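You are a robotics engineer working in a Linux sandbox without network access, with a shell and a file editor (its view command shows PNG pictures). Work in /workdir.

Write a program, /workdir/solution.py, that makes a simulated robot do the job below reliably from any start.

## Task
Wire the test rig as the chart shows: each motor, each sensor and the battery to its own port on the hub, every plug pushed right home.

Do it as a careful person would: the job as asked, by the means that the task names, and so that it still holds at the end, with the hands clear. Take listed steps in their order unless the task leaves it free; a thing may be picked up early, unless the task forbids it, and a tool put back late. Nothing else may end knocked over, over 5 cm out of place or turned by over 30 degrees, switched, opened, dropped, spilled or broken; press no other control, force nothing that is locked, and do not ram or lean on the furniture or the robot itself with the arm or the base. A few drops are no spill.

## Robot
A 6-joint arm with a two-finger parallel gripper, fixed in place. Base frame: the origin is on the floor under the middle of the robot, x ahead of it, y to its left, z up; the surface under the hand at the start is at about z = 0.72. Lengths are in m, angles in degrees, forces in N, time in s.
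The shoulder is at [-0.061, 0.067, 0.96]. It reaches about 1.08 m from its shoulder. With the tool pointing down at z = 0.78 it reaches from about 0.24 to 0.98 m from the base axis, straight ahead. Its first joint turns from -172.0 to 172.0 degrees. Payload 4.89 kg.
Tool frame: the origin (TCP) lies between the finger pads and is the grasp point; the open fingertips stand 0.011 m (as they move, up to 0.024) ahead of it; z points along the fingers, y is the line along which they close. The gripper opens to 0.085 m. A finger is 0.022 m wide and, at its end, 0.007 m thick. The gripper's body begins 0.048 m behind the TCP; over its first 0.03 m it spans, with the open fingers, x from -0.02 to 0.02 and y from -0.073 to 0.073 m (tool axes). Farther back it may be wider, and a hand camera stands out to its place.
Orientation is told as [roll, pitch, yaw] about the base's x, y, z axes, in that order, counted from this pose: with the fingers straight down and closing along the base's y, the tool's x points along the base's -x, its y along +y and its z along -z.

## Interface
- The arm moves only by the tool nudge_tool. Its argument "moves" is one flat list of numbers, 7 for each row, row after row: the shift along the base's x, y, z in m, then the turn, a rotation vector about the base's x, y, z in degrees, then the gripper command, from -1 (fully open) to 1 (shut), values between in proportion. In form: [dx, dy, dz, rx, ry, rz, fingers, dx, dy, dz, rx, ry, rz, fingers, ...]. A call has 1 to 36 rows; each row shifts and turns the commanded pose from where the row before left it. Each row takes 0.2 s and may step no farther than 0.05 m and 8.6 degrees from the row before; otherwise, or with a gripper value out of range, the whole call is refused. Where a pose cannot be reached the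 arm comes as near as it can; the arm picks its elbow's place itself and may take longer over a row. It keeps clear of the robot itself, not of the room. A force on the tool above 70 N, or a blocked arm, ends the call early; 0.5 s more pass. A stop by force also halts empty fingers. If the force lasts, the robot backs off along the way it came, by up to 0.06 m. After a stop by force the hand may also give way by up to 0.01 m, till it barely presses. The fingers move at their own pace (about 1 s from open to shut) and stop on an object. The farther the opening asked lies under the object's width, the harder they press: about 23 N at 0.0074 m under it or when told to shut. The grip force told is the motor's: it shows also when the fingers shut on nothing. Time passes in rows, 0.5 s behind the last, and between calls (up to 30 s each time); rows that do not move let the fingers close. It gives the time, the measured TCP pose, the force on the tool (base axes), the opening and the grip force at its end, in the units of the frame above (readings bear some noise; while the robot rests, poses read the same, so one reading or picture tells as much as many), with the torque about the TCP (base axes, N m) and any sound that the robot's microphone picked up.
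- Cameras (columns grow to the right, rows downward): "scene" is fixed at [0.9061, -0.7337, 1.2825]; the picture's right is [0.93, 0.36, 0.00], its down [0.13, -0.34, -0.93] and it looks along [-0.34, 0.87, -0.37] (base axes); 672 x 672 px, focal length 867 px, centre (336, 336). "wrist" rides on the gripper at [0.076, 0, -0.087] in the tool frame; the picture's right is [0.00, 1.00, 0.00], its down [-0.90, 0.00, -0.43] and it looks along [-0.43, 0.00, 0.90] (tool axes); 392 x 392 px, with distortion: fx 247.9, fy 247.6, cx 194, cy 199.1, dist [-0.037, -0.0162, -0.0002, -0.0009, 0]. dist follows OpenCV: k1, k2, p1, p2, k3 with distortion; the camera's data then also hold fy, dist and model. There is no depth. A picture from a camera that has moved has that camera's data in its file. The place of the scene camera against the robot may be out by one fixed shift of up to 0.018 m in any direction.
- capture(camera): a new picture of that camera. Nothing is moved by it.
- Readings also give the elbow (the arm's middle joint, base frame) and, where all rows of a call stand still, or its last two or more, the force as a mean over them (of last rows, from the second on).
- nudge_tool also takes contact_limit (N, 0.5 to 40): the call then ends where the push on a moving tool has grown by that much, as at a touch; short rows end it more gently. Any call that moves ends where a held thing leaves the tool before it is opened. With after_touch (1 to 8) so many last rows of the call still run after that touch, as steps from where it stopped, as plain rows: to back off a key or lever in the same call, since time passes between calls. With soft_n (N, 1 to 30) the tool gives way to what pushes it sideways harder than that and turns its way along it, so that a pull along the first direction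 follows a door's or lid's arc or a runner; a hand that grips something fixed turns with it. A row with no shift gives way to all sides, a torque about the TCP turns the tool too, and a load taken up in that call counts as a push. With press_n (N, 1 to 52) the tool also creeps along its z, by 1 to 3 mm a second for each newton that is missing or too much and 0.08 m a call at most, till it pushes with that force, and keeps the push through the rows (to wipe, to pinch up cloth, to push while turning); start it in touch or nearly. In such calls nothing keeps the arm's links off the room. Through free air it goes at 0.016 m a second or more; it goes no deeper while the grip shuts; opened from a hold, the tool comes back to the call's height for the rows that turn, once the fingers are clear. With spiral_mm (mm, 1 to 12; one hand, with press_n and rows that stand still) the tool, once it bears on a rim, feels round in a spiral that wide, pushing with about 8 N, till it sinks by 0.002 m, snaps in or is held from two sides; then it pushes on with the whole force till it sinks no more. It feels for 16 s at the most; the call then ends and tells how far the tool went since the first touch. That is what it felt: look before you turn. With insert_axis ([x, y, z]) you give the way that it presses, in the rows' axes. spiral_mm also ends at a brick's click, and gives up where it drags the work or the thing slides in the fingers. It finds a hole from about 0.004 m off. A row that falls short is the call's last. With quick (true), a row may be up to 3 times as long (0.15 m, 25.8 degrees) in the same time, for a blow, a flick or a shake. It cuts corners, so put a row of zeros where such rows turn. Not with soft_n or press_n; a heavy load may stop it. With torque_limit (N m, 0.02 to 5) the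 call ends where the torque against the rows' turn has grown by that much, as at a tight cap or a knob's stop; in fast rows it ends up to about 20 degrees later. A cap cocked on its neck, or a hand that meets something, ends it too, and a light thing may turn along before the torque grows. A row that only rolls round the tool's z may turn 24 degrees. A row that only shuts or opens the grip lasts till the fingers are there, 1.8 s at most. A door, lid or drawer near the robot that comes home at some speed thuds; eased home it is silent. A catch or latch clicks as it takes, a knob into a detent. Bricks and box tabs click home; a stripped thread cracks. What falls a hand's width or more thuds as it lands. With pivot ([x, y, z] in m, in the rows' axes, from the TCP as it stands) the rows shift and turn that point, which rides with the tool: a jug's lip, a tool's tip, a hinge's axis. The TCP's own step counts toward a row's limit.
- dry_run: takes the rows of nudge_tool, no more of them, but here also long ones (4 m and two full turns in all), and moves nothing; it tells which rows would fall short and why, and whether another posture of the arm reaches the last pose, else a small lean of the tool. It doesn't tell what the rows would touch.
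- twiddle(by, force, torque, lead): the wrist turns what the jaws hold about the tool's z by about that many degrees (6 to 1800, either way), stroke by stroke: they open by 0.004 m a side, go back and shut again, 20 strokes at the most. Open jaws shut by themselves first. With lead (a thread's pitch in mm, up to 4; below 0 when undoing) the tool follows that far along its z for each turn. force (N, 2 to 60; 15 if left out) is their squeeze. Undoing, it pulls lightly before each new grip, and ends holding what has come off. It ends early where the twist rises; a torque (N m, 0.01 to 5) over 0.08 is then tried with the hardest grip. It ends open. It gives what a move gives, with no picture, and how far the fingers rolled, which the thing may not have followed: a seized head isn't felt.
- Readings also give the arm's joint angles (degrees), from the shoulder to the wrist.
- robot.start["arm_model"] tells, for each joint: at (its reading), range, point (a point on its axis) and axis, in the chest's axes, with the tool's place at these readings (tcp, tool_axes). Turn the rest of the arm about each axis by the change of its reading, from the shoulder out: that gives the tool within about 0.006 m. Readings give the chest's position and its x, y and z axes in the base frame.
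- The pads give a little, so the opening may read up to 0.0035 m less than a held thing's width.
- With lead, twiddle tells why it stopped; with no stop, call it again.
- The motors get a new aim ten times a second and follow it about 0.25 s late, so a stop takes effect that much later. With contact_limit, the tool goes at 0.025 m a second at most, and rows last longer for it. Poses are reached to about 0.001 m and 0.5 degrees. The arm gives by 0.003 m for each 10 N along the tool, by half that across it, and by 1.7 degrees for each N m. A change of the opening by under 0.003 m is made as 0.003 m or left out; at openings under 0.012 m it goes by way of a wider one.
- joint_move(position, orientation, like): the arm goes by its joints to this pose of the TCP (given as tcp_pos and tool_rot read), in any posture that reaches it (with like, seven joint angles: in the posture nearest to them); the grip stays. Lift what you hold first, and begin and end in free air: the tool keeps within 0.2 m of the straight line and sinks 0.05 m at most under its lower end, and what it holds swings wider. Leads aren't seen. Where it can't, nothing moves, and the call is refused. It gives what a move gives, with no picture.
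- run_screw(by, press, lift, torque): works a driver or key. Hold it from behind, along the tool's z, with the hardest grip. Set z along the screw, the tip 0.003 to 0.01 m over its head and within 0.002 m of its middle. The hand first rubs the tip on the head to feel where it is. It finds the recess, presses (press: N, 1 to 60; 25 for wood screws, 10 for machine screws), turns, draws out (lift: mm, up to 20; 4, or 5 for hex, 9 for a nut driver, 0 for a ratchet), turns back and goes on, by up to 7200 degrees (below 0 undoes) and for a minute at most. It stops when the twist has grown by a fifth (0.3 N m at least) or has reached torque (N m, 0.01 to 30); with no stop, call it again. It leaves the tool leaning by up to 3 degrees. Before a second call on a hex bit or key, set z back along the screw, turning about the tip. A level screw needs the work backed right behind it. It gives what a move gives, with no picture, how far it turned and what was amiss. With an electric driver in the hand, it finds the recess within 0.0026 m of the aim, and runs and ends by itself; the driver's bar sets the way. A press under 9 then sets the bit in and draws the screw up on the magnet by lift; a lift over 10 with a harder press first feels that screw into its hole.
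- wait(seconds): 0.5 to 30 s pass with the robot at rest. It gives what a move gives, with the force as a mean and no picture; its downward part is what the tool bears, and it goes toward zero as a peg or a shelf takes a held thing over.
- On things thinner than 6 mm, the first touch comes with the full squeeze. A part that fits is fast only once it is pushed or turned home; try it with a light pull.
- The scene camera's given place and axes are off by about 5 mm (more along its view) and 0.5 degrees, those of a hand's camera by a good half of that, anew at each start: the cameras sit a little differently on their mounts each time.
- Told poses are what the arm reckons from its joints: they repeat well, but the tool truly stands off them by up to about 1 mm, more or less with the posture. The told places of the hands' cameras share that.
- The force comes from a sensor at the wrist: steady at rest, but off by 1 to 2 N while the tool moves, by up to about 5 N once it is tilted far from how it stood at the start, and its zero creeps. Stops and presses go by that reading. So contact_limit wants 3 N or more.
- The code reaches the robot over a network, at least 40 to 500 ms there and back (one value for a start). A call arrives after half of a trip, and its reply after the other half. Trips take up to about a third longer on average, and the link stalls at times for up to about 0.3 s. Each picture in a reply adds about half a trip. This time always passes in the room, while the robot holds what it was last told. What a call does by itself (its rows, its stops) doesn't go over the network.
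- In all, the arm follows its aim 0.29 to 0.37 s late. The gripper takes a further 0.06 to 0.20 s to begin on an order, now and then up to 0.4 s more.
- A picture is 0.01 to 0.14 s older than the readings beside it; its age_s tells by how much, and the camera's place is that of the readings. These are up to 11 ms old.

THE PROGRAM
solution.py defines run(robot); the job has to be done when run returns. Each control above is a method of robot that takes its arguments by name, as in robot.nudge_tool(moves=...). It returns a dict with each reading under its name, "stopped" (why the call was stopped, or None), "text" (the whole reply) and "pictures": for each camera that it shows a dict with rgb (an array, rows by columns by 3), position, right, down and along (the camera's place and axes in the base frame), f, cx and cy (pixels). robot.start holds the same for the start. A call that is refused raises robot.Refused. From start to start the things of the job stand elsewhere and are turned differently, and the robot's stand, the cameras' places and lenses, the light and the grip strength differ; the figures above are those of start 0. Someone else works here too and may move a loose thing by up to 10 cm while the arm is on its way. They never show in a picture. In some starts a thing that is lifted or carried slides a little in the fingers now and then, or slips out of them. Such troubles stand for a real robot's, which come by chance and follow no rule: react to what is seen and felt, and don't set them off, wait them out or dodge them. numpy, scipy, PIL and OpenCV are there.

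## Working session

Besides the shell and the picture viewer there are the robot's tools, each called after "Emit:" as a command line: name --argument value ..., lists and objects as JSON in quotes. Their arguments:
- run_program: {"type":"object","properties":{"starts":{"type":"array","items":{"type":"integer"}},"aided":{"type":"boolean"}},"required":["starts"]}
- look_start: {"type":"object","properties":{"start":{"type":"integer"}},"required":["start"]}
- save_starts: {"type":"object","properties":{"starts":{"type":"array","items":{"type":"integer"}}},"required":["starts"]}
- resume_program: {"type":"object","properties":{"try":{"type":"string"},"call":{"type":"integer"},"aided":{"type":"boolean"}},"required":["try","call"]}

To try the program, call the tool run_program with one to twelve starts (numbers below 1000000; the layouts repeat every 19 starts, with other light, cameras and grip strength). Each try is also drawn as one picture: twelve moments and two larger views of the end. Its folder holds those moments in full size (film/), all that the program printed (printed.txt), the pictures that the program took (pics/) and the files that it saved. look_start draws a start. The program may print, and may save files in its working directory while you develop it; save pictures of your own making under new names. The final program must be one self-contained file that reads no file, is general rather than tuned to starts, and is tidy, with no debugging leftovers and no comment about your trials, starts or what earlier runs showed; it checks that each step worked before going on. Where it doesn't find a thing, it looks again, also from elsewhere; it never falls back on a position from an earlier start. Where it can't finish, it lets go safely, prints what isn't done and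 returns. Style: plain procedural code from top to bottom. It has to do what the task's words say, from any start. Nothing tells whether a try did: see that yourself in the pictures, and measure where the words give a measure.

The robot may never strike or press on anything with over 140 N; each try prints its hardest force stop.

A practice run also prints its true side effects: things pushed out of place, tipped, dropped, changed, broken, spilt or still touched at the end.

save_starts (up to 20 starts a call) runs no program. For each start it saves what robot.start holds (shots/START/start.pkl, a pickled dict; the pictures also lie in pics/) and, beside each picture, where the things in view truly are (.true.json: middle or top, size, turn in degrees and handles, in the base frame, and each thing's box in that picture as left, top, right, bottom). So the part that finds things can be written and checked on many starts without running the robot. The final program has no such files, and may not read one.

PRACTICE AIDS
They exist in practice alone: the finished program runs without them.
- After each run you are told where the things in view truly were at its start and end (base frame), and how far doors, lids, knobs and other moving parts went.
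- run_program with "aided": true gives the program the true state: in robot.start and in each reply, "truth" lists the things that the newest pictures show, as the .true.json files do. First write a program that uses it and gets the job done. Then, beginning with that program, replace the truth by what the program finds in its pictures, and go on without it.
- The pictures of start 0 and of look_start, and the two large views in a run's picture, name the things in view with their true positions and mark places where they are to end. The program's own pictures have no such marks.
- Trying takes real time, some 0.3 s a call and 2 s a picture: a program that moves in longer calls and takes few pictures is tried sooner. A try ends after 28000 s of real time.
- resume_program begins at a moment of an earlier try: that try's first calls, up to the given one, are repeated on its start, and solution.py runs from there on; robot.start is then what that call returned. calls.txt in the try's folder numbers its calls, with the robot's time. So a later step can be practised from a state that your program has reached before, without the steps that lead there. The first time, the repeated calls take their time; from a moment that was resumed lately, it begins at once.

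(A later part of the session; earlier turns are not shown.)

```bash
cd /workdir && cat src/p3_rig.py src/p3z_chart.py
```

```text
# ---------------------------------------------------------------- finding the rig

def spot_rig(job, view):
    """Looks for the row of ports, tried on every red patch; gives a score and the rig's pose."""
    base = dict(job, rig=np.array([0.0, 0.0, TABLE_Z, 0.0]))
    places = np.array([port_place(name) for name in PORTS])
    colours = np.repeat([colour for _, colour in PORTS.values()], 4)
    rims = (places[:, None] + [[0, 0.0105, 0], [0, -0.0105, 0], [0, 0, 0.007], [0, 0, -0.007]]).reshape(-1, 3)
    casing = (places[:, None] + [[0, 0.017, 0], [0, -0.017, 0], [0, 0, -0.017]]).reshape(-1, 3)
    bright = cv2.GaussianBlur(view["rgb"].astype(np.float32), (0, 0), 0.6).max(2)
    dark = np.clip(1.6 - 2 * bright / np.median(bright), 0, 1).astype(np.float32)
    tint = cv2.GaussianBlur(np.minimum(view["tint"], 0.6) / 0.6, (0, 0), 1.0)
    count, _, stats, centres = cv2.connectedComponentsWithStats((view["tint"][..., RED] > 0.45).astype(np.uint8))
    patches = sorted((i for i in range(1, count) if 8 < stats[i, 4] < 2500), key=lambda i: -stats[i, 4])[:25]
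    yaws = np.arange(-180.0, 180.0, 0.75)
    turns = Rotation.from_euler("z", yaws[:, None], degrees=True).as_matrix()
    eye = camera_pose(base, view)[0]
    best = (0.0, None)
    rises = (0.0,) if view["on_hand"] else (-0.024, -0.012, 0.0, 0.012, 0.024)
    for patch, name, rise in itertools.product(patches, ("PWR", "BATTERY"), rises):
        anchor = point_at_height(base, view, centres[patch], PORT_Z + rise)
        if np.linalg.norm(anchor[:2]) > 1.3:
            continue
        on_rims, on_casing = (project(base, view, anchor + np.einsum("aij,pj->api", turns, points - port_place(name)))
                              for points in (rims, casing))
        lit = sample(tint, on_rims)[:, np.arange(len(rims)), colours].reshape(len(yaws), -1, 4).mean(2)
        framed = sample(dark, on_casing).reshape(len(yaws), -1, 3).mean(2)
        scores = (lit * framed).sum(1) * (turns[:, :, 0] @ (anchor - eye) > 0)
        i = int(scores.argmax())
        if scores[i] > best[0]:
            origin = anchor - turns[i] @ port_place(name)
            best = (float(scores[i]), np.array([origin[0], origin[1], TABLE_Z, yaws[i]]))
    return best


def match_port(job, view, name, reach):
    """The pixel of a port's middle, sought within reach of where it is expected, or None."""
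    centre, colour, cell = port_place(name), PORTS[name][1], 0.00025
    ray = centre - camera_pose(job, view)[0]
    corners = project(job, view, centre + [[0, y, z] for y in (-0.015, 0.015) for z in (-0.012, 0.012)])
    if np.linalg.norm(ray) > 0.36 or ray[0] < 0.38 * np.linalg.norm(ray) or not in_sight(view, corners).all():
        return None
    half, slack = 56, int(reach / cell)
    z, y = np.mgrid[-half - slack:half + slack + 1, -half - slack:half + slack + 1] * cell
    patch = sample(view["contrast"][colour], project(job, view, centre + np.stack([0 * y, y, z], -1)))
    z, y = np.abs(np.mgrid[-half:half + 1, -half:half + 1] * cell)
    ring = (y < BEZEL[0] / 2) & (z < BEZEL[1] / 2) & ~((y < HOLES[colour][0] / 2) & (z < HOLES[colour][1] / 2))
    match = cv2.matchTemplate(patch, cv2.GaussianBlur(ring.astype(np.float32), (0, 0), 4), cv2.TM_CCOEFF_NORMED)
    _, score, _, (column, row) = cv2.minMaxLoc(match)
    if score < 0.8 or not (0 < column < 2 * slack and 0 < row < 2 * slack):
        return None
    offset = [index - slack + (a - c) / (2 * min(a - 2 * b + c, -1e-9))
              for index, (a, b, c) in ((column, match[row, column - 1:column + 2]), (row, match[row - 1:row + 2, column]))]
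    return project(job, view, centre + np.array([0, *offset]) * cell)


def adjust_rig(job, views, reach):
    """Fits the rig's pose and the hand camera's mount to the ports seen; gives their number and the misfit."""
    found = []
    for view in views:
        pixels = {name: match_port(job, view, name, reach) for name in PORTS}
        names = [name for name in PORTS if pixels[name] is not None]
        if names:
            found.append((view, np.array([port_place(name) for name in names]), np.array([pixels[name] for name in names])))
    if not found:
        return 0, np.inf

    def misfit(values):
        trial = dict(job, rig=values[:4], mount=values[4:])
        errors = [(project(trial, view, places) - pixels).ravel() for view, places, pixels in found]
        expected = np.append(values[4:] / [0.004, 0.004, 0.007, 0.007, 0.007, 0.007], (values[2] - TABLE_Z) / 0.004)
        return np.concatenate(errors + [0.4 * expected])

    fit = least_squares(misfit, np.append(job["rig"], job["mount"]), loss="soft_l1", f_scale=0.5,
                        x_scale=[0.001] * 3 + [0.1] + [0.001] * 6)
    job["rig"], job["mount"] = fit.x[:4], fit.x[4:]
    return sum(len(places) for _, places, _ in found), float(np.median(np.abs(fit.fun)))


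def find_rig(job):
    """Finds the rig roughly, from the first pictures or else by looking round with the hand."""
    views = [make_view(picture, camera == "wrist") for camera, picture in job["robot"].start["pictures"].items()]
    bearing = np.degrees(np.arctan2(*job["reply"]["tcp_pos"][1::-1]))
    for swing in (0, 35, 70, -35, -70, -105, 105):
        score, pose = max((spot_rig(job, view) for view in views), key=lambda found: found[0])
        if score > 3.0:
            job["rig"] = pose
            move(job, (-0.2, 0.0, 0.30), width=FULL_OPEN)
            move(job, (-0.14, 0.0, 0.20), pitch=-20, rest=1)
            view = look(job)
            score, pose = spot_rig(job, view)
            if score > 3.0:
                job["rig"] = pose
                if adjust_rig(job, [view], 0.012)[0] >= 4:
                    return [view]
            move(job, (-0.2, 0.0, 0.32))
        job["rig"] = np.array([0.0, 0.0, TABLE_Z, 0.0])
        way = float(np.clip(bearing + swing, -150, 150))
        move(job, 0.42 * heading(way) + [0, 0, 0.36], yaw=way, pitch=-15, width=FULL_OPEN, rest=1)
        views = [look(job), look(job, "scene")]
    return []


def calibrate(job, views):
    """Looks at the ports from many sides, which fixes both the rig's pose and the camera's mount."""
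    for y in (0.0, 0.24, -0.26):
        for aside, height, yaw, pitch in ((0.04, 0.125, -35, -15), (0.0, 0.13, 0, -28), (-0.04, 0.125, 35, -15)):
            move(job, within_reach(job, (-0.075, y + aside, height), yaw, pitch), yaw, pitch, rest=1)
            views.append(look(job))
        adjust_rig(job, views, 0.008)
    for y in (-0.35, -0.225, -0.068, 0.068, 0.22, 0.30):
        views.append(look_from(job, (-0.06, y, 0.09)))
    count, misfit = adjust_rig(job, views, 0.004)
    return count >= 25 and misfit < 0.6


# ---------------------------------------------------------------- reading the chart

def chart_rows(view):
    """The chart's rows from the top as (colour, left label, right label); none unless all are seen."""
    lines, tint = [], view["tint"][::-1, ::-1]
    for colour in COLOURS:
        strength = cv2.morphologyEx(view["contrast"][colour][::-1, ::-1], cv2.MORPH_TOPHAT, np.ones((21, 1), np.uint8))
        coloured = (strength > 22) & (tint[..., colour] > 0.1)
        count, patches, stats, _ = cv2.connectedComponentsWithStats(coloured.astype(np.uint8))
        for i in range(1, count):
            if not (70 < stats[i, 2] < 260 and stats[i, 3] < 0.25 * stats[i, 2]):
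                continue
            rows, columns = np.nonzero(patches == i)
            tints = np.percentile(tint[rows, columns], 90, axis=0)
            if tints.argmax() == colour and tints[colour] > 0.4:
                firm = columns[strength[rows, columns] > 0.5 * np.percentile(strength[rows, columns], 90)]
                ends = np.array([firm.min() - 0.5, firm.max() + 0.5])
                lines.append((colour, np.column_stack([ends, np.polyval(np.polyfit(columns, rows, 1), ends)])))
    usual = np.median([ends[:, 0] for _, ends in lines], 0) if lines else None
    lines = sorted((line for line in lines if np.abs(line[1][:, 0] - usual).max() < 0.18 * (usual[1] - usual[0])),
                   key=lambda line: line[1][:, 1].mean())[:len(DEVICES)]
    if len(lines) < len(DEVICES):
        return []
    upright = np.float32([(x, 20 + 40 * row) for row in range(len(lines)) for x in (150, 400)])
    warp = cv2.findHomography(np.float32([ends for _, ends in lines]).reshape(-1, 2), upright)[0]
    grey = np.ascontiguousarray(view["rgb"][::-1, ::-1].mean(2), np.float32)
    sheet = cv2.warpPerspective(grey, warp, (500, 40 * len(lines)), flags=cv2.INTER_CUBIC).reshape(len(lines), 40, 500)
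    return [(colour, row[8:33, 24:148], row[8:33, 403:477]) for (colour, _), row in zip(lines, sheet)]


def likeness(label, word):
    """How well a label's lettering matches a word, at whatever width and height suit it best."""
    ink = np.zeros((120, 80 * len(word) + 40), np.uint8)
    cv2.putText(ink, word, (20, 95), cv2.FONT_HERSHEY_SIMPLEX, 3, 255, 11, cv2.LINE_AA)
    if word.endswith("1"):
        stem = cv2.boundingRect(ink)[0] + cv2.boundingRect(ink)[2] - 6
        cv2.line(ink, (stem - 17, 95), (stem + 17, 95), 255, 11)
    left, top, wide, high = cv2.boundingRect(ink)
    ink = ink[top:top + high, left:left + wide].astype(np.float32)
    best = -1.0
    for tall, stretch in itertools.product((15, 17, 19), np.arange(0.9, 1.5, 0.05)):
        size = (int(stretch * tall * wide / high), tall)
        if size[0] + 4 <= label.shape[1]:
            pattern = cv2.GaussianBlur(np.pad(cv2.resize(ink, size, interpolation=cv2.INTER_AREA), 2), (0, 0), 1.2)
            best = max(best, float(cv2.matchTemplate(label, pattern, cv2.TM_CCOEFF_NORMED).max()))
    return best


def read_column(labels, words):
    """Which word each label shows, and by how much that reading beats the next best."""
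    scores = np.array([[likeness(label, word) for word in words] for label in labels])
    ranked = sorted(((scores[range(len(words)), order].sum(), order) for order in itertools.permutations(range(len(words)))), reverse=True)
    margin = ranked[0][0] - ranked[1][0] if len(ranked) > 1 else 1.0
    return [words[i] for i in ranked[0][1]], margin if ranked[0][0] > 0.5 * len(words) else 0.0


def read_chart(job):
    """The pairs of ports that the chart joins; empty if it cannot be read with certainty."""
    for x, y, z, pitch in ((-0.05, 0.0, 0.235, -61), (-0.02, 0.0, 0.245, -58), (-0.05, -0.07, 0.24, -63),
                           (-0.05, 0.07, 0.24, -63), (-0.12, 0.0, 0.24, -66), (-0.08, 0.0, 0.29, -56)):
        move(job, (x, y, z), pitch=pitch, rest=1)
        rows, links, margins = chart_rows(look(job)), [], []
        for colour in COLOURS:
            names = ports_of(colour)
            own = [row for row in rows if row[0] == colour]
            if 2 * len(own) != len(names):
                break
            devices, first = read_column([row[1] for row in own], [name for name in names if name in DEVICES])
            sockets, second = read_column([row[2] for row in own], [name for name in names if name not in DEVICES])
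            links += zip(devices, sockets)
            margins += [first, second]
        if len(links) == len(DEVICES) and min(margins) > 0.08:
            return links
    return []
```

```bash
cd /workdir && cat src/p4_map.py
```

```text
# ---------------------------------------------------------------- the map of the leads

MAP_CORNER = np.array([0.03, 0.60])     # x and y of the first cell; rows run to -x, columns to -y
MAP_SHAPE = (520, 1240)
CELL = 0.001
LEVELS = (0.002, 0.0075, 0.014, 0.020, 0.026, 0.032)
STEEP = 0.62                            # the sine of the flattest line of sight that counts


def to_cell(points):
    """Map pixels (column, row) of points in the rig's frame."""
    return ((MAP_CORNER - np.asarray(points)[..., :2]) / CELL)[..., ::-1]


def steepness(job, view, points):
    ray = points - camera_pose(job, view)[0]
    return (-ray[..., 2] / np.linalg.norm(ray, axis=-1)).astype(np.float32)


def agree(total, weights, weakest):
    """How surely a colour is at a place, from the views' weighted sum and the view that, without glare, shows it least."""
    return np.minimum(total / np.maximum(weights, 1e-6)[..., None], 1.5 * weakest + 0.08)


def clutter_at(job, views, points):
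    """How surely some lead is at these points, by all views that see them."""
    total, weights, weakest = 0.0, np.zeros(points.shape[:-1]), 2.0
    for view in views:
        pixels = project(job, view, points)
        weight = in_sight(view, pixels) * np.maximum(steepness(job, view, points), 0) ** 6
        weight = weight * (weight > 0.04)
        values = sample(view["tint"], pixels).max(-1, keepdims=True)
        total, weights = total + values * weight[..., None], weights + weight
        weakest = np.minimum(weakest, values + 2.0 * ((weight == 0) | (sample(view["glare"], pixels) > 0))[..., None])
    return agree(total, weights, weakest)[..., 0]


def map_slice(job, views, level):
    """A level slice through the room over the table that tells how surely each colour is there."""
    rows, columns = np.mgrid[:MAP_SHAPE[0]:4, :MAP_SHAPE[1]:4] + 1.5
    points = np.dstack([MAP_CORNER[0] - rows * CELL, MAP_CORNER[1] - columns * CELL, np.full_like(rows, level)])
    total, weakest = np.zeros((*MAP_SHAPE, 3), np.float32), np.full((*MAP_SHAPE, 3), 2.0, np.float32)
    weights, witnesses = np.zeros((2, *MAP_SHAPE), np.float32)
    for view in views:
        pixels, steep = project(job, view, points).astype(np.float32), steepness(job, view, points)
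        left, top, wide, high = cv2.boundingRect((in_sight(view, pixels) & (steep > STEEP)).astype(np.uint8))
        if wide < 2 or high < 2:
            continue
        pixels, steep = (cv2.resize(coarse[top:top + high, left:left + wide], None, fx=4, fy=4) for coarse in (pixels, steep))
        part = np.s_[4 * top + 2:4 * (top + high) - 2, 4 * left + 2:4 * (left + wide) - 2]
        pixels, steep = np.ascontiguousarray(pixels[2:-2, 2:-2]), steep[2:-2, 2:-2]
        seen = in_sight(view, pixels) & (steep > STEEP)
        values = cv2.remap(view["tint"], pixels, None, cv2.INTER_LINEAR)
        weight = seen * np.square(steep * steep * steep)
        total[part] += values * weight[..., None]
        weights[part] += weight
        witnesses[part] += seen
        plain = seen & (cv2.remap(view["glare"], pixels, None, cv2.INTER_NEAREST) == 0)
        np.minimum(weakest[part], values, out=weakest[part], where=plain[..., None])
    witnesses[:int(MAP_CORNER[0] / CELL) + 9, int((MAP_CORNER[1] - 0.36) / CELL):int((MAP_CORNER[1] + 0.41) / CELL)] = 0   # the rig
    return agree(total, weights, weakest) * (witnesses >= (1 if level < 0.015 else 2))[..., None]


def build_map(job, views):
    """Maps of the three colours: at half a lying plug's height, at its top, and at any height."""
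    slices = [map_slice(job, views, level) for level in LEVELS]
    strongest = cv2.dilate(np.maximum.reduce(slices[:3]), np.ones((41, 41), np.uint8))
    scale, above = np.clip(cv2.blur(strongest, (21, 21)), 0.6, 1.0), np.zeros_like(strongest)
    for level, layer in zip(LEVELS, slices):
        np.minimum(layer / scale, 1, out=layer)
        np.maximum(above, layer * (1 - 4 * level), out=above)
    return dict(low=slices[1], top=slices[2], above=above)


# ---------------------------------------------------------------- finding plugs

def outline_edges(job, view, colour, pose, reach):
    """Where a plug's outline is seen near that of the posed model, and the share of it that was found."""
    rounding = 0.0015
    corners = CORNERS * (BODY / 2 - rounding)
    pixels = project(job, view, on_plug(pose, corners))
    place, axes = camera_pose(job, view)
    scale = view["f"] / max((pose[:3] - place) @ axes[:, 2], 0.02)
    if pixels.min() < -50 or pixels.max() > 500:
        return None
    hull = cv2.convexHull(pixels.astype(np.float32), returnPoints=False).ravel()
    points, normals = [], []
    for a, b in zip(hull, np.roll(hull, -1)):
        side = pixels[b] - pixels[a]
        length = np.linalg.norm(side)
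        normal = np.array([side[1], -side[0]]) / max(length, 1e-6)
        normal *= np.sign(normal @ (pixels[a] - pixels.mean(0)))
        for share in (np.arange(int(length / 1.5)) + 0.5) / max(int(length / 1.5), 1):
            points.append(corners[a] + share * (corners[b] - corners[a]))
            normals.append(normal)
    if not points:
        return None
    points, normals = np.array(points), np.array(normals)
    rim = project(job, view, on_plug(pose, points)) + normals * rounding * scale
    tail = project(job, view, on_plug(pose, [[-BODY[0] / 2 - back, 0, 0] for back in np.linspace(0, 0.016, 9)]))
    usable = np.linalg.norm(rim[:, None] - tail, axis=2).min(1) > 0.0048 * scale
    usable &= in_sight(view, rim + 2 * normals)
    steps = np.arange(-reach * scale - 2.5, reach * scale + 2.5, 0.25)
    lines = rim[:, None] + steps[:, None] * normals[:, None]
    strength = sample(view["contrast"][colour], lines)
    tint = sample(view["tint"], lines)
    fall = (strength[:, :-4] - strength[:, 4:])[:, 6:-6]
    inner, outer = tint[:, :-16], tint[:, 16:]
    clean = (inner[..., colour] - outer[..., colour] > 0.28) & (np.delete(outer, colour, 2).max(2) < 0.45)
    middle = (steps[:-4] + steps[4:])[6:-6] / 2
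    best = (fall * clean * np.exp(-0.5 * (middle / (reach * scale)) ** 2)).argmax(1)
    rows = np.arange(len(rim))
    found = usable & clean[rows, best] & (fall[rows, best] > 4)
    weight = np.maximum(fall - 0.5 * fall[rows, best, None], 0) * (np.abs(middle - middle[best, None]) < 1.6)
    offset = (weight @ middle) / np.maximum(weight.sum(1), 1e-6)
    seen = rim + normals * (offset - rounding * scale)[:, None]
    return points[found], normals[found], seen[found], int(usable.sum())


def fit_plug(job, views, colour, pose, spread, reaches=(0.004, 0.0025, 0.0015)):
    """Fits a plug's pose to its outline in the views; gives the pose and the share of the outline that fits."""
    guess, spread, share = np.array(pose, float), np.array(spread, float), 0.0
    pose = guess
    for reach in reaches:
        edges = [(view, found) for view in views if (found := outline_edges(job, view, colour, pose, reach))]
        if sum(len(found[0]) for _, found in edges) < 10:
            return pose, 0.0

        def misfit(change):
            return np.concatenate([((project(job, view, on_plug(guess + change * spread, points)) - seen) * normals).sum(1)
                                   for view, (points, normals, seen, _) in edges])

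        def softened(change):
            errors = misfit(change)
            return np.append(np.sign(errors) * 0.6 * np.sqrt(np.log1p((errors / 0.6) ** 2)), 0.6 * change)

        change = least_squares(softened, (pose - guess) / spread, method="lm", max_nfev=80).x
        pose = guess + change * spread
        share = float((np.abs(misfit(change)) < 0.9).sum() / sum(found[3] for _, found in edges))
    return pose, share


def nearest_views(job, views, place, count):
    seeing = [view for view in views if in_sight(view, project(job, view, place[None, :3]))[0] and steepness(job, view, place[:3]) > STEEP]
    return sorted(seeing, key=lambda view: -steepness(job, view, place[:3]))[:count]


def likely_poses(maps, colour, most):
    """The poses at which the map looks most like a plug of this colour, each with a score."""
    top, low, above = maps["top"][..., colour], maps["low"][..., colour], maps["above"]
    others = np.delete(above, colour, 2).max(2)
    solid = np.maximum(top, 0.7 * others * (cv2.blur(top, (15, 15)) > 0.25)).astype(np.float32)
    rows, columns = np.nonzero((cv2.blur(top, (15, 15)) > 0.42)[::2, ::2])
    if not len(rows):
        return []
    places = MAP_CORNER - 2 * CELL * np.column_stack([rows, columns])
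    parts = [(solid, 1.5, list(itertools.product((-12, -6, 0, 6, 12), (-7, 0, 7)))),
             (top, -0.45, list(itertools.product((-12, -6, 0, 6, 12), (-12, 12)))),
             (top, -0.3, [(17, -7), (17, 0), (17, 7)]),
             (top, -0.45, list(itertools.product((-17, -21), (-8, 8)))),
             (np.maximum(low, 0.6 * others), 0.6, [(-16, -2.5), (-16, 2.5), (-19, -2), (-19, 2), (-22, 0)]),
             (np.maximum(cv2.dilate(above[..., colour], np.ones((3, 3))), 0.6 * others), 0.3, [(-27, 0), (-31, 0), (-35, 0)])]
    yaws = np.arange(-180, 180, 6.0)
    scores = np.zeros((len(yaws), len(places)))
    for (i, yaw), (image, weight, offsets) in itertools.product(enumerate(yaws), parts):
        points = places[:, None] + 0.001 * np.array(offsets) @ turn(yaw)[:2, :2].T
        scores[i] += weight * sample(image, to_cell(points)).mean(1)
    found = []
    while len(found) < most and scores.max() > 1.0:
        i, j = np.unravel_index(scores.argmax(), scores.shape)
        found.append((float(scores[i, j]), np.array([*places[j], BODY[2] / 2, yaws[i], 0, 0])))
        away = np.linalg.norm(places - places[j], axis=1)
        scores[np.ix_(np.abs(wrap(yaws - yaws[i])) < 40, away < 0.012)] = 0
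        scores[:, away < (0.014 if found[-1][0] > 1.95 else 0)] = 0
    return found


def overlap(first, second):
    """The share of a plug's body that another one covers, seen from above."""
    boxes = [((1000 * pose[0], 1000 * pose[1]), (1000 * BODY[0], 1000 * BODY[1]), pose[3]) for pose in (first, second)]
    corners = cv2.rotatedRectangleIntersection(*boxes)[1]
    return 0.0 if corners is None else cv2.contourArea(cv2.convexHull(corners)) / (1e6 * BODY[0] * BODY[1])


def spot_plugs(job, views, maps, colour, count):
    """Up to count loose plugs of a colour, judged by shape, by outline and by a cable that is no finished lead's."""
    gains, candidates, plugs = spare_gains(job, maps, colour), [], []
    for score, pose in likely_poses(maps, colour, 2 * count + 6):
        if any(plug["sureness"] > 3.6 and overlap(plug["pose"], pose) > 0.25 for plug in candidates):
            continue
        pose, share = fit_plug(job, nearest_views(job, views, pose, 4), colour, pose, (0.004, 0.004, 0.0008, 8, 2, 2), (0.004, 0.002))
        plug = dict(colour=colour, pose=pose, port=None)
        strides = follow_cable(gains, plug, 0.12)
        tail = max(1 - strides[14][2][0] / 30, 0.0)
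        candidates.append(dict(plug, sureness=score + 1.2 * share + tail, cable=way_back(strides, 0), parts=(score, share, tail)))
    for plug in sorted(candidates, key=lambda plug: -plug["sureness"]):
        if plug["sureness"] > 2.0 and all(overlap(plug["pose"], other["pose"]) < 0.25 for other in plugs):
            plugs.append(plug)
    job["cands"] = candidates, plugs
    return plugs[:count]


# ---------------------------------------------------------------- tracing cables

STRIDE = 0.005


def cable_end(plug):
    return on_plug(plug["pose"], [-BODY[0] / 2 - RELIEF, 0, 0])[:2]


def cable_gains(maps, colour):
    """What a stride over each cell earns: 3 on a cable's middle, 2 where another colour may hide it."""
    above = maps["above"]
    own = cv2.GaussianBlur(above[..., colour], (0, 0), 1.2)
    own = own / np.clip(cv2.dilate(own, np.ones((7, 7), np.uint8)), 0.5, 1.0)
    hidden = cv2.dilate(np.delete(above, colour, 2).max(2), np.ones((3, 3), np.uint8))
    return np.maximum(5.0 * np.clip(own - 0.3, 0, 0.6), 2.0 * np.clip(2 * hidden - 0.4, 0, 1)).astype(np.float32)


def cable_middles(maps, colour, plugs):
    """A mask of the middles of a colour's cables on the table, clear of their plugs."""
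    own = cv2.GaussianBlur(maps["above"][..., colour], (0, 0), 1.2)
    middles = ((own > 0.6) & (own > 0.9 * cv2.dilate(own, np.ones((7, 7), np.uint8)))).astype(np.uint8)
    middles[:int((MAP_CORNER[0] + 0.04) / CELL)] = middles[int((MAP_CORNER[0] + 0.34) / CELL):] = 0
    for plug in plugs:
        cv2.circle(middles, to_cell(plug["pose"]).astype(int).tolist(), 25, 0, -1)
    return middles


def spare_gains(job, maps, colour):
    """The gains with less to earn along the leads that are plugged in at both ends."""
    gains = cable_gains(maps, colour)
    limit = np.full_like(gains, 3.0)
    for plug in job["plugs"].get(colour, ()):
        if plug["port"] in job["seated"] and plug["mate"]["port"] in job["seated"] and plug["port"] < plug["mate"]["port"]:
            cost, way = way_to(follow_cable(gains, plug, CABLE + 0.04), plug["mate"])
            if cost < 80:
                cv2.polylines(limit, [np.round(to_cell(way)).astype(np.int32)], False, 1.5, 5)
    return np.minimum(gains, limit)


def follow_cable(gains, plug, length):
    """The likely ways of a plug's cable: for each stride their places, headings, costs and earlier strides."""
    bends = np.radians(np.arange(-28, 29, 4.0))
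    places = cable_end(plug) + np.outer([-0.001, 0, 0.001], heading(plug["pose"][3] + 90)[:2])
    angles, totals = np.full(3, np.radians(plug["pose"][3] + 180)), np.zeros(3)
    strides = [(places, angles, totals, np.zeros(3, int))]
    for _ in range(int(length / STRIDE)):
        parent = np.repeat(np.arange(len(places)), len(bends))
        angles = (angles[:, None] + bends).ravel()
        stride = STRIDE * np.column_stack([np.cos(angles), np.sin(angles)])
        places = places[parent] + stride
        cost = 3.0 - (sample(gains, to_cell(places)) + sample(gains, to_cell(places - stride / 2))) / 2
        totals = (totals[:, None] + (bends / np.radians(16)) ** 2).ravel() + cost
        order = np.flatnonzero(totals < totals.min() + 35)
        order = order[np.argsort(totals[order])]
        cells = np.round(np.column_stack([places[order] / 0.002, np.degrees(angles[order]) / 8])).astype(np.int64)
        keep = order[np.sort(np.unique(cells @ [1 << 24, 1 << 12, 1], return_index=True)[1])[:1200]]
        places, angles, totals = places[keep], angles[keep], totals[keep]
        strides.append((places, angles, totals, parent[keep]))
    return strides


def way_back(strides, index):
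    """The points of the way that ends at this index in the last stride."""
    points = []
    for places, _, _, parent in strides[::-1]:
        points.append(places[index])
        index = parent[index]
    return np.array(points[::-1])


def way_to(strides, plug):
    """The cost and the points of the best way that enters this plug after about one cable's length."""
    best = (np.inf, 0, 0)
    for count in range(int((CABLE - 0.06) / STRIDE), len(strides)):
        places, angles, totals, _ = strides[count]
        ahead, aside = ((cable_end(plug) - places) @ turn(plug["pose"][3])[:2, :2]).T
        kink = wrap(np.degrees(angles) - plug["pose"][3])
        wrong = np.abs(count * STRIDE + ahead - CABLE) / 0.008
        costs = totals + (aside / 0.002) ** 2 + (kink / 18) ** 2 + np.minimum(wrong, 2) * wrong + 1e3 * (np.abs(ahead) > 0.004)
        best = min(best, (float(costs.min()), count, int(costs.argmin())))
    return best[0], way_back(strides[:best[1] + 1], best[2])
```

```bash
cd /workdir && cat src/p5_leads.py src/p6_pick.py
```

```text
# ---------------------------------------------------------------- keeping track of the leads

UNTRACED = 40.0     # the cost of a lead whose cable cannot be followed from end to end


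def all_plugs(job):
    return [plug for plugs in job["plugs"].values() for plug in plugs if plug["pose"] is not None]


def pairings(items):
    if len(items) < 2:
        yield ()
    for other in items[1:]:
        for rest in pairings([item for item in items[1:] if item != other]):
            yield ((items[0], other),) + rest


def misplaced(job, port, mate_port):
    """Whether a plug in this port is at odds with the chart, given the port of its lead's other end."""
    return bool(port) and mate_port != job["chart"][port] and (bool(mate_port) or job["chart"][port] in job["seated"])


def folded_cost(first, second):
    """How unlike the two ends of a folded lead two plugs lie."""
    if first["pose"] is None or second["pose"] is None:
        return 10.0
    ahead, aside = (second["pose"][:2] - first["pose"][:2]) @ turn(first["pose"][3])[:2, :2]
    twist = wrap(second["pose"][3] - first["pose"][3])
    return min(30.0, (twist / 10) ** 2 + (ahead / 0.012) ** 2 + (max(abs(aside) - 0.055, 0) / 0.012) ** 2)


def moved_cost(job, before, now):
    """How unlikely it is that a plug seen now is the one that was seen before."""
    if before["port"] in job["seated"]:
        return 0.0 if before["port"] == now["port"] else 1e3
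    if before["pose"] is None or now["pose"] is None:
        return 8.0
    way = np.linalg.norm(before["pose"][:2] - now["pose"][:2]) + 0.0005 * abs(wrap(before["pose"][3] - now["pose"][3]))
    return way / 0.03 if before["port"] or before.get("stirred") else 16 * (1 - np.exp(-way / 0.015)) + way / 0.025


def earlier_odds(job, plugs):
    """What each pairing of these plugs costs by all that was seen of them before."""
    numbers, colour = list(range(len(plugs))), plugs[0]["colour"]
    if colour not in job["plugs"]:
        return {pairs: sum(folded_cost(plugs[i], plugs[j]) for i, j in pairs) for pairs in pairings(numbers)}
    moved = np.array([[moved_cost(job, before, now) for now in plugs] for before in job["plugs"][colour]])
    odds = dict.fromkeys(pairings(numbers), 1e3)
    for order in itertools.permutations(numbers):
        cost = moved[numbers, order].sum()
        for pairs, before in job["odds"][colour].items() if cost < 1e3 else ():
            now = tuple(sorted(tuple(sorted((order[i], order[j]))) for i, j in pairs))
            odds[now] = min(odds[now], before + cost)
    return odds


def traced_cost(cables, traces):
    """What the traces of a pairing cost, the worst of them together with the cable that they leave unexplained."""
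    left = cables.copy()
    cv2.polylines(left, [to_cell(way).astype(np.int32) for _, way in traces], False, 0, 12)
    *others, worst = sorted(min(cost, UNTRACED) for cost, _ in traces)
    return sum(others) + min(worst + 300 * np.count_nonzero(left) / max(np.count_nonzero(cables), 1), UNTRACED)


def update_leads(job, maps, colour, loose):
    """Takes in the plugs of a colour, traces their cables and weighs anew which two are ends of one lead."""
    plugs = [dict(colour=colour, pose=seated_pose(name), port=name) for name in ports_of(colour) if name in job["seated"]] + loose
    seen, gains, traced, ways = len(plugs), cable_gains(maps, colour), {}, []
    for i, plug in enumerate(plugs):
        strides = follow_cable(gains, plug, CABLE + 0.04)
        ways.append(way_back(strides[:int(CABLE / STRIDE) + 1], 0))
        plug.setdefault("cable", ways[i][:25])
        traced.update({(i, j): way_to(strides, plugs[j]) for j in range(i + 1, seen)})
    plugs += [dict(colour=colour, pose=None, port=None) for _ in range(len(ports_of(colour)) - seen)]
    odds = earlier_odds(job, plugs)
    cables = cable_middles(maps, colour, plugs[:seen])
    costs = {pairs: traced_cost(cables, [traced.get(pair, (UNTRACED, np.zeros((1, 2)))) for pair in pairs]) for pairs in odds}
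    for pairs, cost in costs.items():
        excess = cost - min(costs.values())
        odds[pairs] += 0.1 * excess + np.clip(excess - 8, 0, 25)
    best = min(odds, key=lambda pairs: odds[pairs] + 15 * any(
        misplaced(job, plugs[i]["port"], plugs[j]["port"]) for pair in pairs for i, j in (pair, pair[::-1])))
    job["plugs"][colour], job["odds"][colour] = plugs, {pairs: min(cost - min(odds.values()), 120) for pairs, cost in odds.items()}
    for i, j in best:
        plugs[i]["mate"], plugs[j]["mate"] = plugs[j], plugs[i]
        if i < seen <= j:
            step = ways[i][-1] - ways[i][-2]
            place = ways[i][-1] + step / STRIDE * (BODY[0] / 2 + RELIEF)
            pose = np.array([*place, BODY[2] / 2, np.degrees(np.arctan2(step[1], step[0])), 0, 0])
            plugs[j].update(pose=pose, cable=ways[i][::-1], stirred=True, sureness=0.0)
        elif j < seen and traced[i, j][0] < 60:
            plugs[i]["cable"], plugs[j]["cable"] = traced[i, j][1], traced[i, j][1][::-1]


def check_ports(job, views):
    """Notes which of the ports in sight hold a plug; gives, for those that stand out or askew, by how much."""
    proud = {}
    for name, (_, colour) in PORTS.items():
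        home = seated_pose(name)
        near = nearest_views(job, views, home, 3)
        filled = clutter_at(job, near, on_plug(home, list(itertools.product((-0.01, -0.004), (-0.004, 0.004), [BODY[2] / 2])))).mean()
        if near and filled < 0.25 and name in job["seated"]:
            job["seated"].remove(name)
        if filled < 0.25:
            continue
        pose, share = fit_plug(job, near, colour, home, (0.003, 0.0006, 0.0004, 1.5, 1.5, 1.0), (0.004, 0.0025, 0.0015))
        if name not in job["seated"] and len(near) > 1 and filled > 0.7 and share > 0.8 and np.abs(pose - home)[1:3].max() < 0.0015:
            job["seated"].append(name)
        if name in job["seated"] and share > 0.5 and (home[0] - pose[0] > 0.0007 or abs(pose[1] - home[1]) > 0.002):
            proud[name] = float(np.clip(home[0] - pose[0], 0, 0.008))
    return proud


def gone(job, views, plug):
    """Whether these views show bare table where a loose plug lay."""
    near = nearest_views(job, views, plug["pose"], 3)
    body = on_plug(plug["pose"], [(along, across, 0.005) for along in (-0.009, 0, 0.009) for across in (-0.005, 0.005)])
    return not plug["port"] and len(near) > 1 and np.median(clutter_at(job, near, body)) < 0.3


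def survey(job, colours):
    """Looks over the ports and leads of these colours; where a plug is in doubt, again from more places."""
    span = [PORTS[name][0] for colour in colours for name in ports_of(colour)]
    span += [y for plug in all_plugs(job) if plug["colour"] in colours for y in plug["cable"][:, 1]]
    left, right = min(max(span) + 0.03, 0.45), max(min(span) - 0.03, -0.48)
    ys = np.linspace(left, right, max(3, int((left - right) / 0.2) + 2))
    wider = np.linspace(min(left + 0.1, 0.5), max(right - 0.1, -0.52), len(ys) + 1)
    bare, before = [], set(job["seated"])
    rise(job, 0.11)
    for rows in (((-0.08, ys), (-0.25, ys)), ((-0.16, wider), (-0.02, wider))):
        for x, line in rows:
            bare += [look_from(job, (x, y, 0.19)) for y in sorted(line, reverse=bool(tool_pose(job)[1] > line.mean()))]
        job["proud"] = check_ports(job, bare)
        changed = [PORTS[name][1] for name in before ^ set(job["seated"])] + [plug["colour"] for plug in all_plugs(job) if gone(job, bare, plug)]
        if set(changed) - set(colours):
            return survey(job, COLOURS)
        views = [without_seated(job, view) for view in bare]
        maps = build_map(job, views)
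        wanted = {colour: len(set(ports_of(colour)) - set(job["seated"])) for colour in colours}
        loose = {colour: spot_plugs(job, views, maps, colour, wanted[colour]) if wanted[colour] else [] for colour in colours}
        if all(sum(plug["sureness"] > 2.8 for plug in loose[colour]) == wanted[colour] for colour in colours):
            break
    job["views"], job["clutter"] = views, maps["above"].max(2)
    for colour in colours:
        update_leads(job, maps, colour, loose[colour])


# ---------------------------------------------------------------- taking hold of a plug

DEEP, SHALLOW = 0.0025, 0.0057      # the fingertips' height over a plug's underside
HOLD = -0.002                       # the grip's place along a plug
NARROW = 0.0235                     # an opening that fits between seated plugs


def wrist_yaw(job, place, yaw):
    """The tool's yaw for jaws across this heading: facing along it where the wrist allows, else the other way."""
    yaw = wrap(yaw)
    return yaw if wrist_allows(job, place, yaw) and abs(yaw) < 150 else wrap(yaw + 180)


def tool_over(tips, yaw, lean, back=0.0):
    return tips + turn(yaw, lean)[:, 2] * (TIP + back)


def lean_for(job, poses):
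    """The least lean of the tool with which the arm reaches plugs in all of these poses."""
    def spare(lean):
        yaws = [wrist_yaw(job, pose, pose[3]) for pose in poses]
        return min(spare_reach(job, tool_over(pose[:3], yaw, lean), yaw, lean) for pose, yaw in zip(poses, yaws))

    leans = (0.0, -5.0, -10.0, -15.0, -20.0, -25.0)
    return next((lean for lean in leans if spare(lean) > 0.003), max(leans, key=spare))


def blocked(job, plug, tips, yaw, lean, opening):
    """Whether the hand, its fingertips at this place, would be out of reach or meet the rig or another plug."""
    fingers = [(x, side * (opening / 2 + out), up) for x in (-0.011, -0.004, 0.004, 0.011) for side in (-1, 1)
               for out, up in ((0.0, 0.0), (0.007, 0.0), (0.0, 0.009), (0.013, 0.009), (0.0, 0.022), (0.015, 0.022), (0.015, 0.035))]
    links = [(x, side * (opening / 2 + 0.028), 0.048) for x in (-0.017, 0.017) for side in (-1, 1)]
    points = tips + np.array(fingers + links) @ turn(yaw, lean).T
    beside = (points[:, 1] < PORTS["LEFT"][0] + 0.06) & (points[:, 1] > PORTS["RANGE"][0] - 0.06)
    if (beside & (points[:, 0] > np.where(points[:, 2] < 0.006, -0.0135, -0.003)) & (points[:, 2] < 0.066)).any():
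        return True
    for other in all_plugs(job):
        if other is not plug and np.linalg.norm(other["pose"][:2] - tips[:2]) < 0.09:
            x, y, z = ((points - other["pose"][:3]) @ turn(other["pose"][3])).T
            half = np.where(np.abs(x) < BODY[0] / 2 + 0.001, BODY[1] / 2 + 0.001, 0.006)
            if ((x > -0.023) & (x < BODY[0] / 2 + NOSE[other["colour"]]) & (np.abs(y) < half) & (z < BODY[2] / 2 + 0.001)).any():
                return True
    return spare_reach(job, tool_over(tips, yaw, lean), yaw, lean) < 0


def finger_clutter(job, views, tips, yaw, lean, alongs, inner, opening):
    """For each shift along the jaws, the area (mm2) of cable that the fingers would come down on."""
    xs = np.arange(min(alongs) - 0.013, max(alongs) + 0.0135, 0.002)
    ys = np.arange(inner, opening / 2 + 0.0145, 0.002)
    x, y, up = np.meshgrid(xs, np.append(ys, -ys), np.arange(0.0015, 0.034, 0.0025), indexing="ij")
    points = tips + np.stack([x + up * np.tan(np.radians(lean)), y, up], -1) @ turn(yaw).T
    filled = np.clip((clutter_at(job, views, points) - 0.58) / 0.15, 0, 1) * ((np.abs(y) < opening / 2 + 0.0085) | (up > 0.011))
    areas = 4 * filled.max(2).sum(1)
    return np.array([areas[np.abs(xs - along) < 0.0135].sum() for along in alongs])


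def plan_grip(job, views, plug, lean=0.0, depths=(DEEP, SHALLOW)):
    """The best way to get the fingers round a plug: they come down where it is free and slide to its middle."""
    pose, alongs, options = plug["pose"], np.arange(-30, 25, 2) / 1000, []
    yaw, way = wrist_yaw(job, pose, pose[3]), heading(pose[3])
    for depth, opening in itertools.product(depths, (0.026, 0.023)):
        tips = np.array([*pose[:2], max(pose[2] - BODY[2] / 2, 0.0) + depth])
        areas = finger_clutter(job, views, tips, pose[3], lean * (heading(yaw) @ way), alongs, BODY[1] / 2 + 0.003, opening)
        free = np.array([not blocked(job, plug, tips + along * way, yaw, lean, opening) for along in alongs])
        for along, area in zip(alongs, areas):
            hold = float(np.clip(along, -0.008, HOLD))
            passed = (alongs >= min(along, hold)) & (alongs <= max(along, hold))
            if free[passed].all() and (depth == SHALLOW or along == hold):
                cost = area + 0.1 * areas[passed].max() + 500 * abs(hold - HOLD) + 300 * abs(along - hold)
                cost += 4 * (along != hold) + 4 * (along < hold) + 2 * (depth == SHALLOW) + 1.5 * (opening < 0.025)
                options.append(dict(cost=float(cost), down=tips + along * way, hold=tips + hold * way, combs=along < hold,
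                                    yaw=yaw, lean=lean, opening=opening))
    return min(options, key=lambda option: option["cost"], default=dict(cost=np.inf))


def inspect(job, plug):
    """Looks closely at a loose plug and refines its pose; gives the views and whether it is there."""
    x, y = plug["pose"][:2]
    side = 1.0 if tool_pose(job)[1] > y else -1.0
    views = [without_seated(job, look_from(job, (min(x + ahead, 0.04), y + aside, 0.11)))
             for ahead, aside in ((0.076, 0.075 * side), (0.076, 0.0), (0.076, -0.075 * side), (-0.02, 0.0))]
    fits = [fit_plug(job, views, plug["colour"], [x, y, z, plug["pose"][3], 0, roll], (0.003, 0.003, 0.002, 8, 6, 6))
            for z, roll in ((BODY[2] / 2, 0), (BODY[1] / 2, 90))]
    pose, share = fits[int(fits[1][1] > fits[0][1] + 0.1)]
    body = on_plug(pose, [(along, across, 0.005) for along in (-0.009, 0, 0.009) for across in (-0.005, 0.005)])
    if share < 0.3 or np.linalg.norm(pose[:2] - (x, y)) > 0.008 or share + np.median(clutter_at(job, views, body)) < 0.9:
        return views, False
    if abs(pose[2] - BODY[2] / 2) < 0.0013 and np.abs(pose[4:]).max() < 4.5:
        pose[2], pose[4:] = BODY[2] / 2, 0.0
    plug["pose"] = pose
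    return views, True


def come_down(job, tips, yaw, lean, opening):
    """Lowers the open fingers to a place; False if they met something on the way."""
    above, goal = tool_over(tips, yaw, lean, 0.036), tool_over(tips, yaw, lean)
    move(job, (*above[:2], max(tool_pose(job)[2], 0.11)), yaw, lean, width=opening)
    move(job, above, yaw, lean, step=0.02, rest=1)
    home_in(job, above, yaw, lean)
    move(job, goal, yaw, lean, step=0.005, contact_limit=4)
    return tool_pose(job)[2] < goal[2] + 0.003


def let_go(job, opening):
    set_grip(job, opening)
    rise(job, 0.11)


def grip_plug(job, grip):
    """Shuts the fingers on a plug, gently at first; gives the opening, 0 if they did not get there or caught more than it."""
    yaw, lean = grip["yaw"], grip["lean"]
    hold = tool_over(grip["hold"], yaw, lean)
    if not come_down(job, grip["down"], yaw, lean, grip["opening"]):
        return 0.0
    if not np.allclose(grip["down"], grip["hold"]):
        move(job, hold, yaw, lean, step=0.004, contact_limit=5)
    if np.linalg.norm(tool_pose(job)[:3] - hold) > 0.006 or set_grip(job, 0.0145) > BODY[1] + 0.003:
        return 0.0
    return set_grip(job, 0.0)


def in_hand(job, pose):
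    """The pose in the tool's frame of a plug that was gripped in this pose."""
    tool = tool_pose(job)
    ahead, _, up = (pose[:3] - tool[:3]) @ turn(*tool[3:])
    return np.array([ahead, 0.0, up, 0.0, pose[4] - tool[4], 0.0])


def crowding(job, plug, places):
    """How crowded the table is round each of these places, leaving out the plug's own end of its lead."""
    clutter = np.clip(2 * job["clutter"] - 0.6, 0, 1)
    own = np.vstack([on_plug(plug["pose"], [[0.008, 0, 0]])[:, :2], plug["cable"][:16]])
    cv2.polylines(clutter, [to_cell(own).astype(np.int32)], False, 0, 12)
    cv2.circle(clutter, to_cell(plug["pose"]).astype(int).tolist(), 19, 0, -1)
    crowded = sample(cv2.GaussianBlur(clutter, (0, 0), 17), to_cell(places))
    too_far = np.array([max(0.008 - spare_reach(job, (*place, TIP)), 0) for place in places])
    return crowded + 10 * (np.maximum(places[:, 0] + 0.07, 0) + np.maximum(-0.29 - places[:, 0], 0) + too_far)


def off_line(point, starts, end):
    """How far a point is from each of the straight ways from these starts to one end."""
    ways = end - starts
    shares = np.clip(((point - starts) * ways).sum(1) / np.maximum((ways ** 2).sum(1), 1e-9), 0, 1)
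    return np.linalg.norm(starts + shares[:, None] * ways - point, axis=1)


def free_pose(job, plug, ys):
    """Where to lay a plug down, at one of these y: on free table and with its cable trailing behind it."""
    bend = plug["cable"][:35][-1]
    places = np.array(list(itertools.product(np.arange(-0.26, -0.07, 0.01), np.clip(ys, -0.47, 0.45))))
    slack = np.linalg.norm(plug["pose"][:2] - bend) - np.linalg.norm(places - bend, axis=1)
    yaws = np.degrees(np.arctan2(places[:, 1] - bend[1], places[:, 0] - bend[0]))
    costs = crowding(job, plug, places) + np.maximum(0.6 * slack, -0.25 * slack) + 0.3 * np.abs(places[:, 1] - np.mean(ys))
    costs += 0.004 * np.maximum(np.abs(yaws) - 45, 0)
    for other in all_plugs(job):
        if other is not plug and not other["port"]:
            costs += 0.08 * np.exp(-(off_line(other["pose"][:2], places, bend) / 0.025) ** 2)
    if plug["mate"]["port"]:
        costs += np.linalg.norm(places - cable_end(plug["mate"]), axis=1) > CABLE - 0.07
    return np.array([*places[costs.argmin()], BODY[2] / 2, np.clip(yaws[costs.argmin()], -60, 60), 0, 0])


def roll_over(job):
    """Tips the held plug, which stood on its narrow side, onto its flat one; to the other side if that failed before."""
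    tool = tool_pose(job)
    roll = sorted((-56.0, 56.0), key=lambda roll: spare_reach(job, tool, tool[3], 0, roll))[job["setbacks"] % 2]
    swing = turn(tool[3]) @ (turn(0, 0, roll) - np.eye(3)) @ [0, 0, -0.018]
    back = np.array([min(tool[0], -0.1), tool[1], tool[2] + 0.02])
    if move(job, back, tool[3], contact_limit=6):
        move(job, back - swing, tool[3], roll=roll, contact_limit=6)
    shift(job, (0, 0, -0.022), step=0.003, contact_limit=4)
    set_grip(job, 0.034)
    shift(job, turn(*tool_pose(job)[3:]) @ [0, 0, 0.03], step=0.01)
    rise(job, 0.12)


def penned_strides(job, plug):
    """Over how many strides a plug's cable may lie under finished loops or its own seated end; 0 if it can just be lifted."""
    points, mate = np.vstack([plug["pose"][:2], plug["cable"]]), plug["mate"]
    inside, first = np.zeros(len(points), bool), len(points)
    for other in all_plugs(job):
        if other["port"] and other["mate"]["port"]:
            loop = cv2.convexHull(np.vstack([other["pose"][:2], other["cable"], other["mate"]["pose"][:2]]).astype(np.float32))
            depths = np.array([cv2.pointPolygonTest(loop, point.tolist(), True) for point in points])
            inside |= depths > -0.008
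            suspect = 30 if job["caught"] else 1 if not mate["port"] else 16 * (other["colour"] != plug["colour"])
            first = min([first, *np.flatnonzero(depths[:suspect] > 0)])
    overhung = np.flatnonzero(np.linalg.norm(points[:10, None] - mate["cable"][:36], axis=2).min(1) < 0.012) if mate["port"] else ()
    return next((i for i in range(first, min(len(points), 62)) if not inside[i:i + 4].any()), max(overhung, default=-1) + 1)


def plan_pinch(job, views, plug, first):
    """The place along a plug's cable, the yaw and the opening with which the fingers take that cable alone."""
    cable, options = plug["cable"], []
    others = np.vstack([other["cable"] for other in all_plugs(job) if other is not plug and other is not plug["mate"]] + [np.ones((1, 2))])
    for i in range(first + 3, min(len(cable) - 3, first + 16 + 6 * min(job["setbacks"], 4))):
        step = cable[i - 2] - cable[i + 2]
        tips = np.array([*cable[i], 0.0017])
        yaw = wrist_yaw(job, tips, np.degrees(np.arctan2(step[1], step[0])))
        near = views + nearest_views(job, job["views"], tips, 2 if i > 10 else 0)
        shown = clutter_at(job, near, tips + np.outer(np.arange(0, 0.016, 0.002), [0, 0, 1])).max()
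        company = np.exp(-(np.linalg.norm(others[:, None] - cable[i - 2:i + 3], axis=2).min() / 0.007) ** 4)
        for opening in (0.016, 0.012):
            if shown > 0.3 and not blocked(job, plug, tips, yaw, 0.0, opening):
                area = finger_clutter(job, near, tips, yaw, 0.0, [0.0], 0.0055, opening)[0]
                variety = 15 * np.cos(0.5 * i + 2.1 * job["setbacks"]) * (job["setbacks"] > 1)
                options.append((area + 60 * company + 1.5 * i + 4 * (opening < 0.014) + variety, i, yaw, opening))
    return min(options)[1:] if options else None


def plan_pull(job, plug, i, away, penned):
    """How to move a cable pinched at stride i so that its plug, or else the penned stretch, comes onto free table."""
    place = plug["cable"][i]
    lengths = np.linspace(0.04, min(penned * STRIDE + 0.05, 0.12) if penned else 0.1, 4)
    swings = np.arange(-60, 61, 15) * (1.0 if i < 8 or penned else 0.5)
    pulls = np.array([length * heading(away + swing) for length in lengths for swing in swings])
    costs = crowding(job, plug, (place if penned else plug["pose"][:2]) + pulls[:, :2]) + 0.3 * np.linalg.norm(pulls, axis=1)
    costs += 10 * np.maximum(place[0] + pulls[:, 0] + 0.05, 0) - 4 * bool(penned) * pulls @ heading(away)
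    if plug["mate"]["port"]:
        costs += np.linalg.norm(place + pulls[:, :2] - cable_end(plug["mate"]), axis=1) > CABLE - i * STRIDE - 0.04
    return pulls[costs.argmin()]


def pull_free(job, views, plug, penned=0):
    """Draws a plug that cannot be lifted to free table by its own cable; False if that cannot be pinched."""
    pinch = plan_pinch(job, views, plug, penned)
    if not pinch:
        return False
    i, yaw, opening = pinch
    place, step = plug["cable"][i], plug["cable"][i + 2] - plug["cable"][i - 2]
    away = np.degrees(np.arctan2(step[1], step[0]))
    pull, back = plan_pull(job, plug, i, away, penned), 0.02 * heading(away)
    come_down(job, np.array([*place, 0.0017]), yaw, 0.0, opening)
    pinched = 0.001 < set_grip(job, 0.0) < 0.0085
    note("  pinch", "%d/%d" % (i, penned), round(job["reply"]["gripper_width"] * 1000, 1), (pull[:2] * 1000).round())
    if pinched:
        if shift(job, back + [0, 0, 0.005], step=0.003, contact_limit=4):
            shift(job, pull - back + [0, 0, 0.009], step=0.003, contact_limit=4)
        shift(job, (0, 0, TIP + 0.004 - tool_pose(job)[2]), step=0.005, contact_limit=4)
        plug["pose"] = plug["pose"] + [*(tool_pose(job)[:2] - place), 0, 0, 0, 0]
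    let_go(job, 0.016)
    return pinched
```

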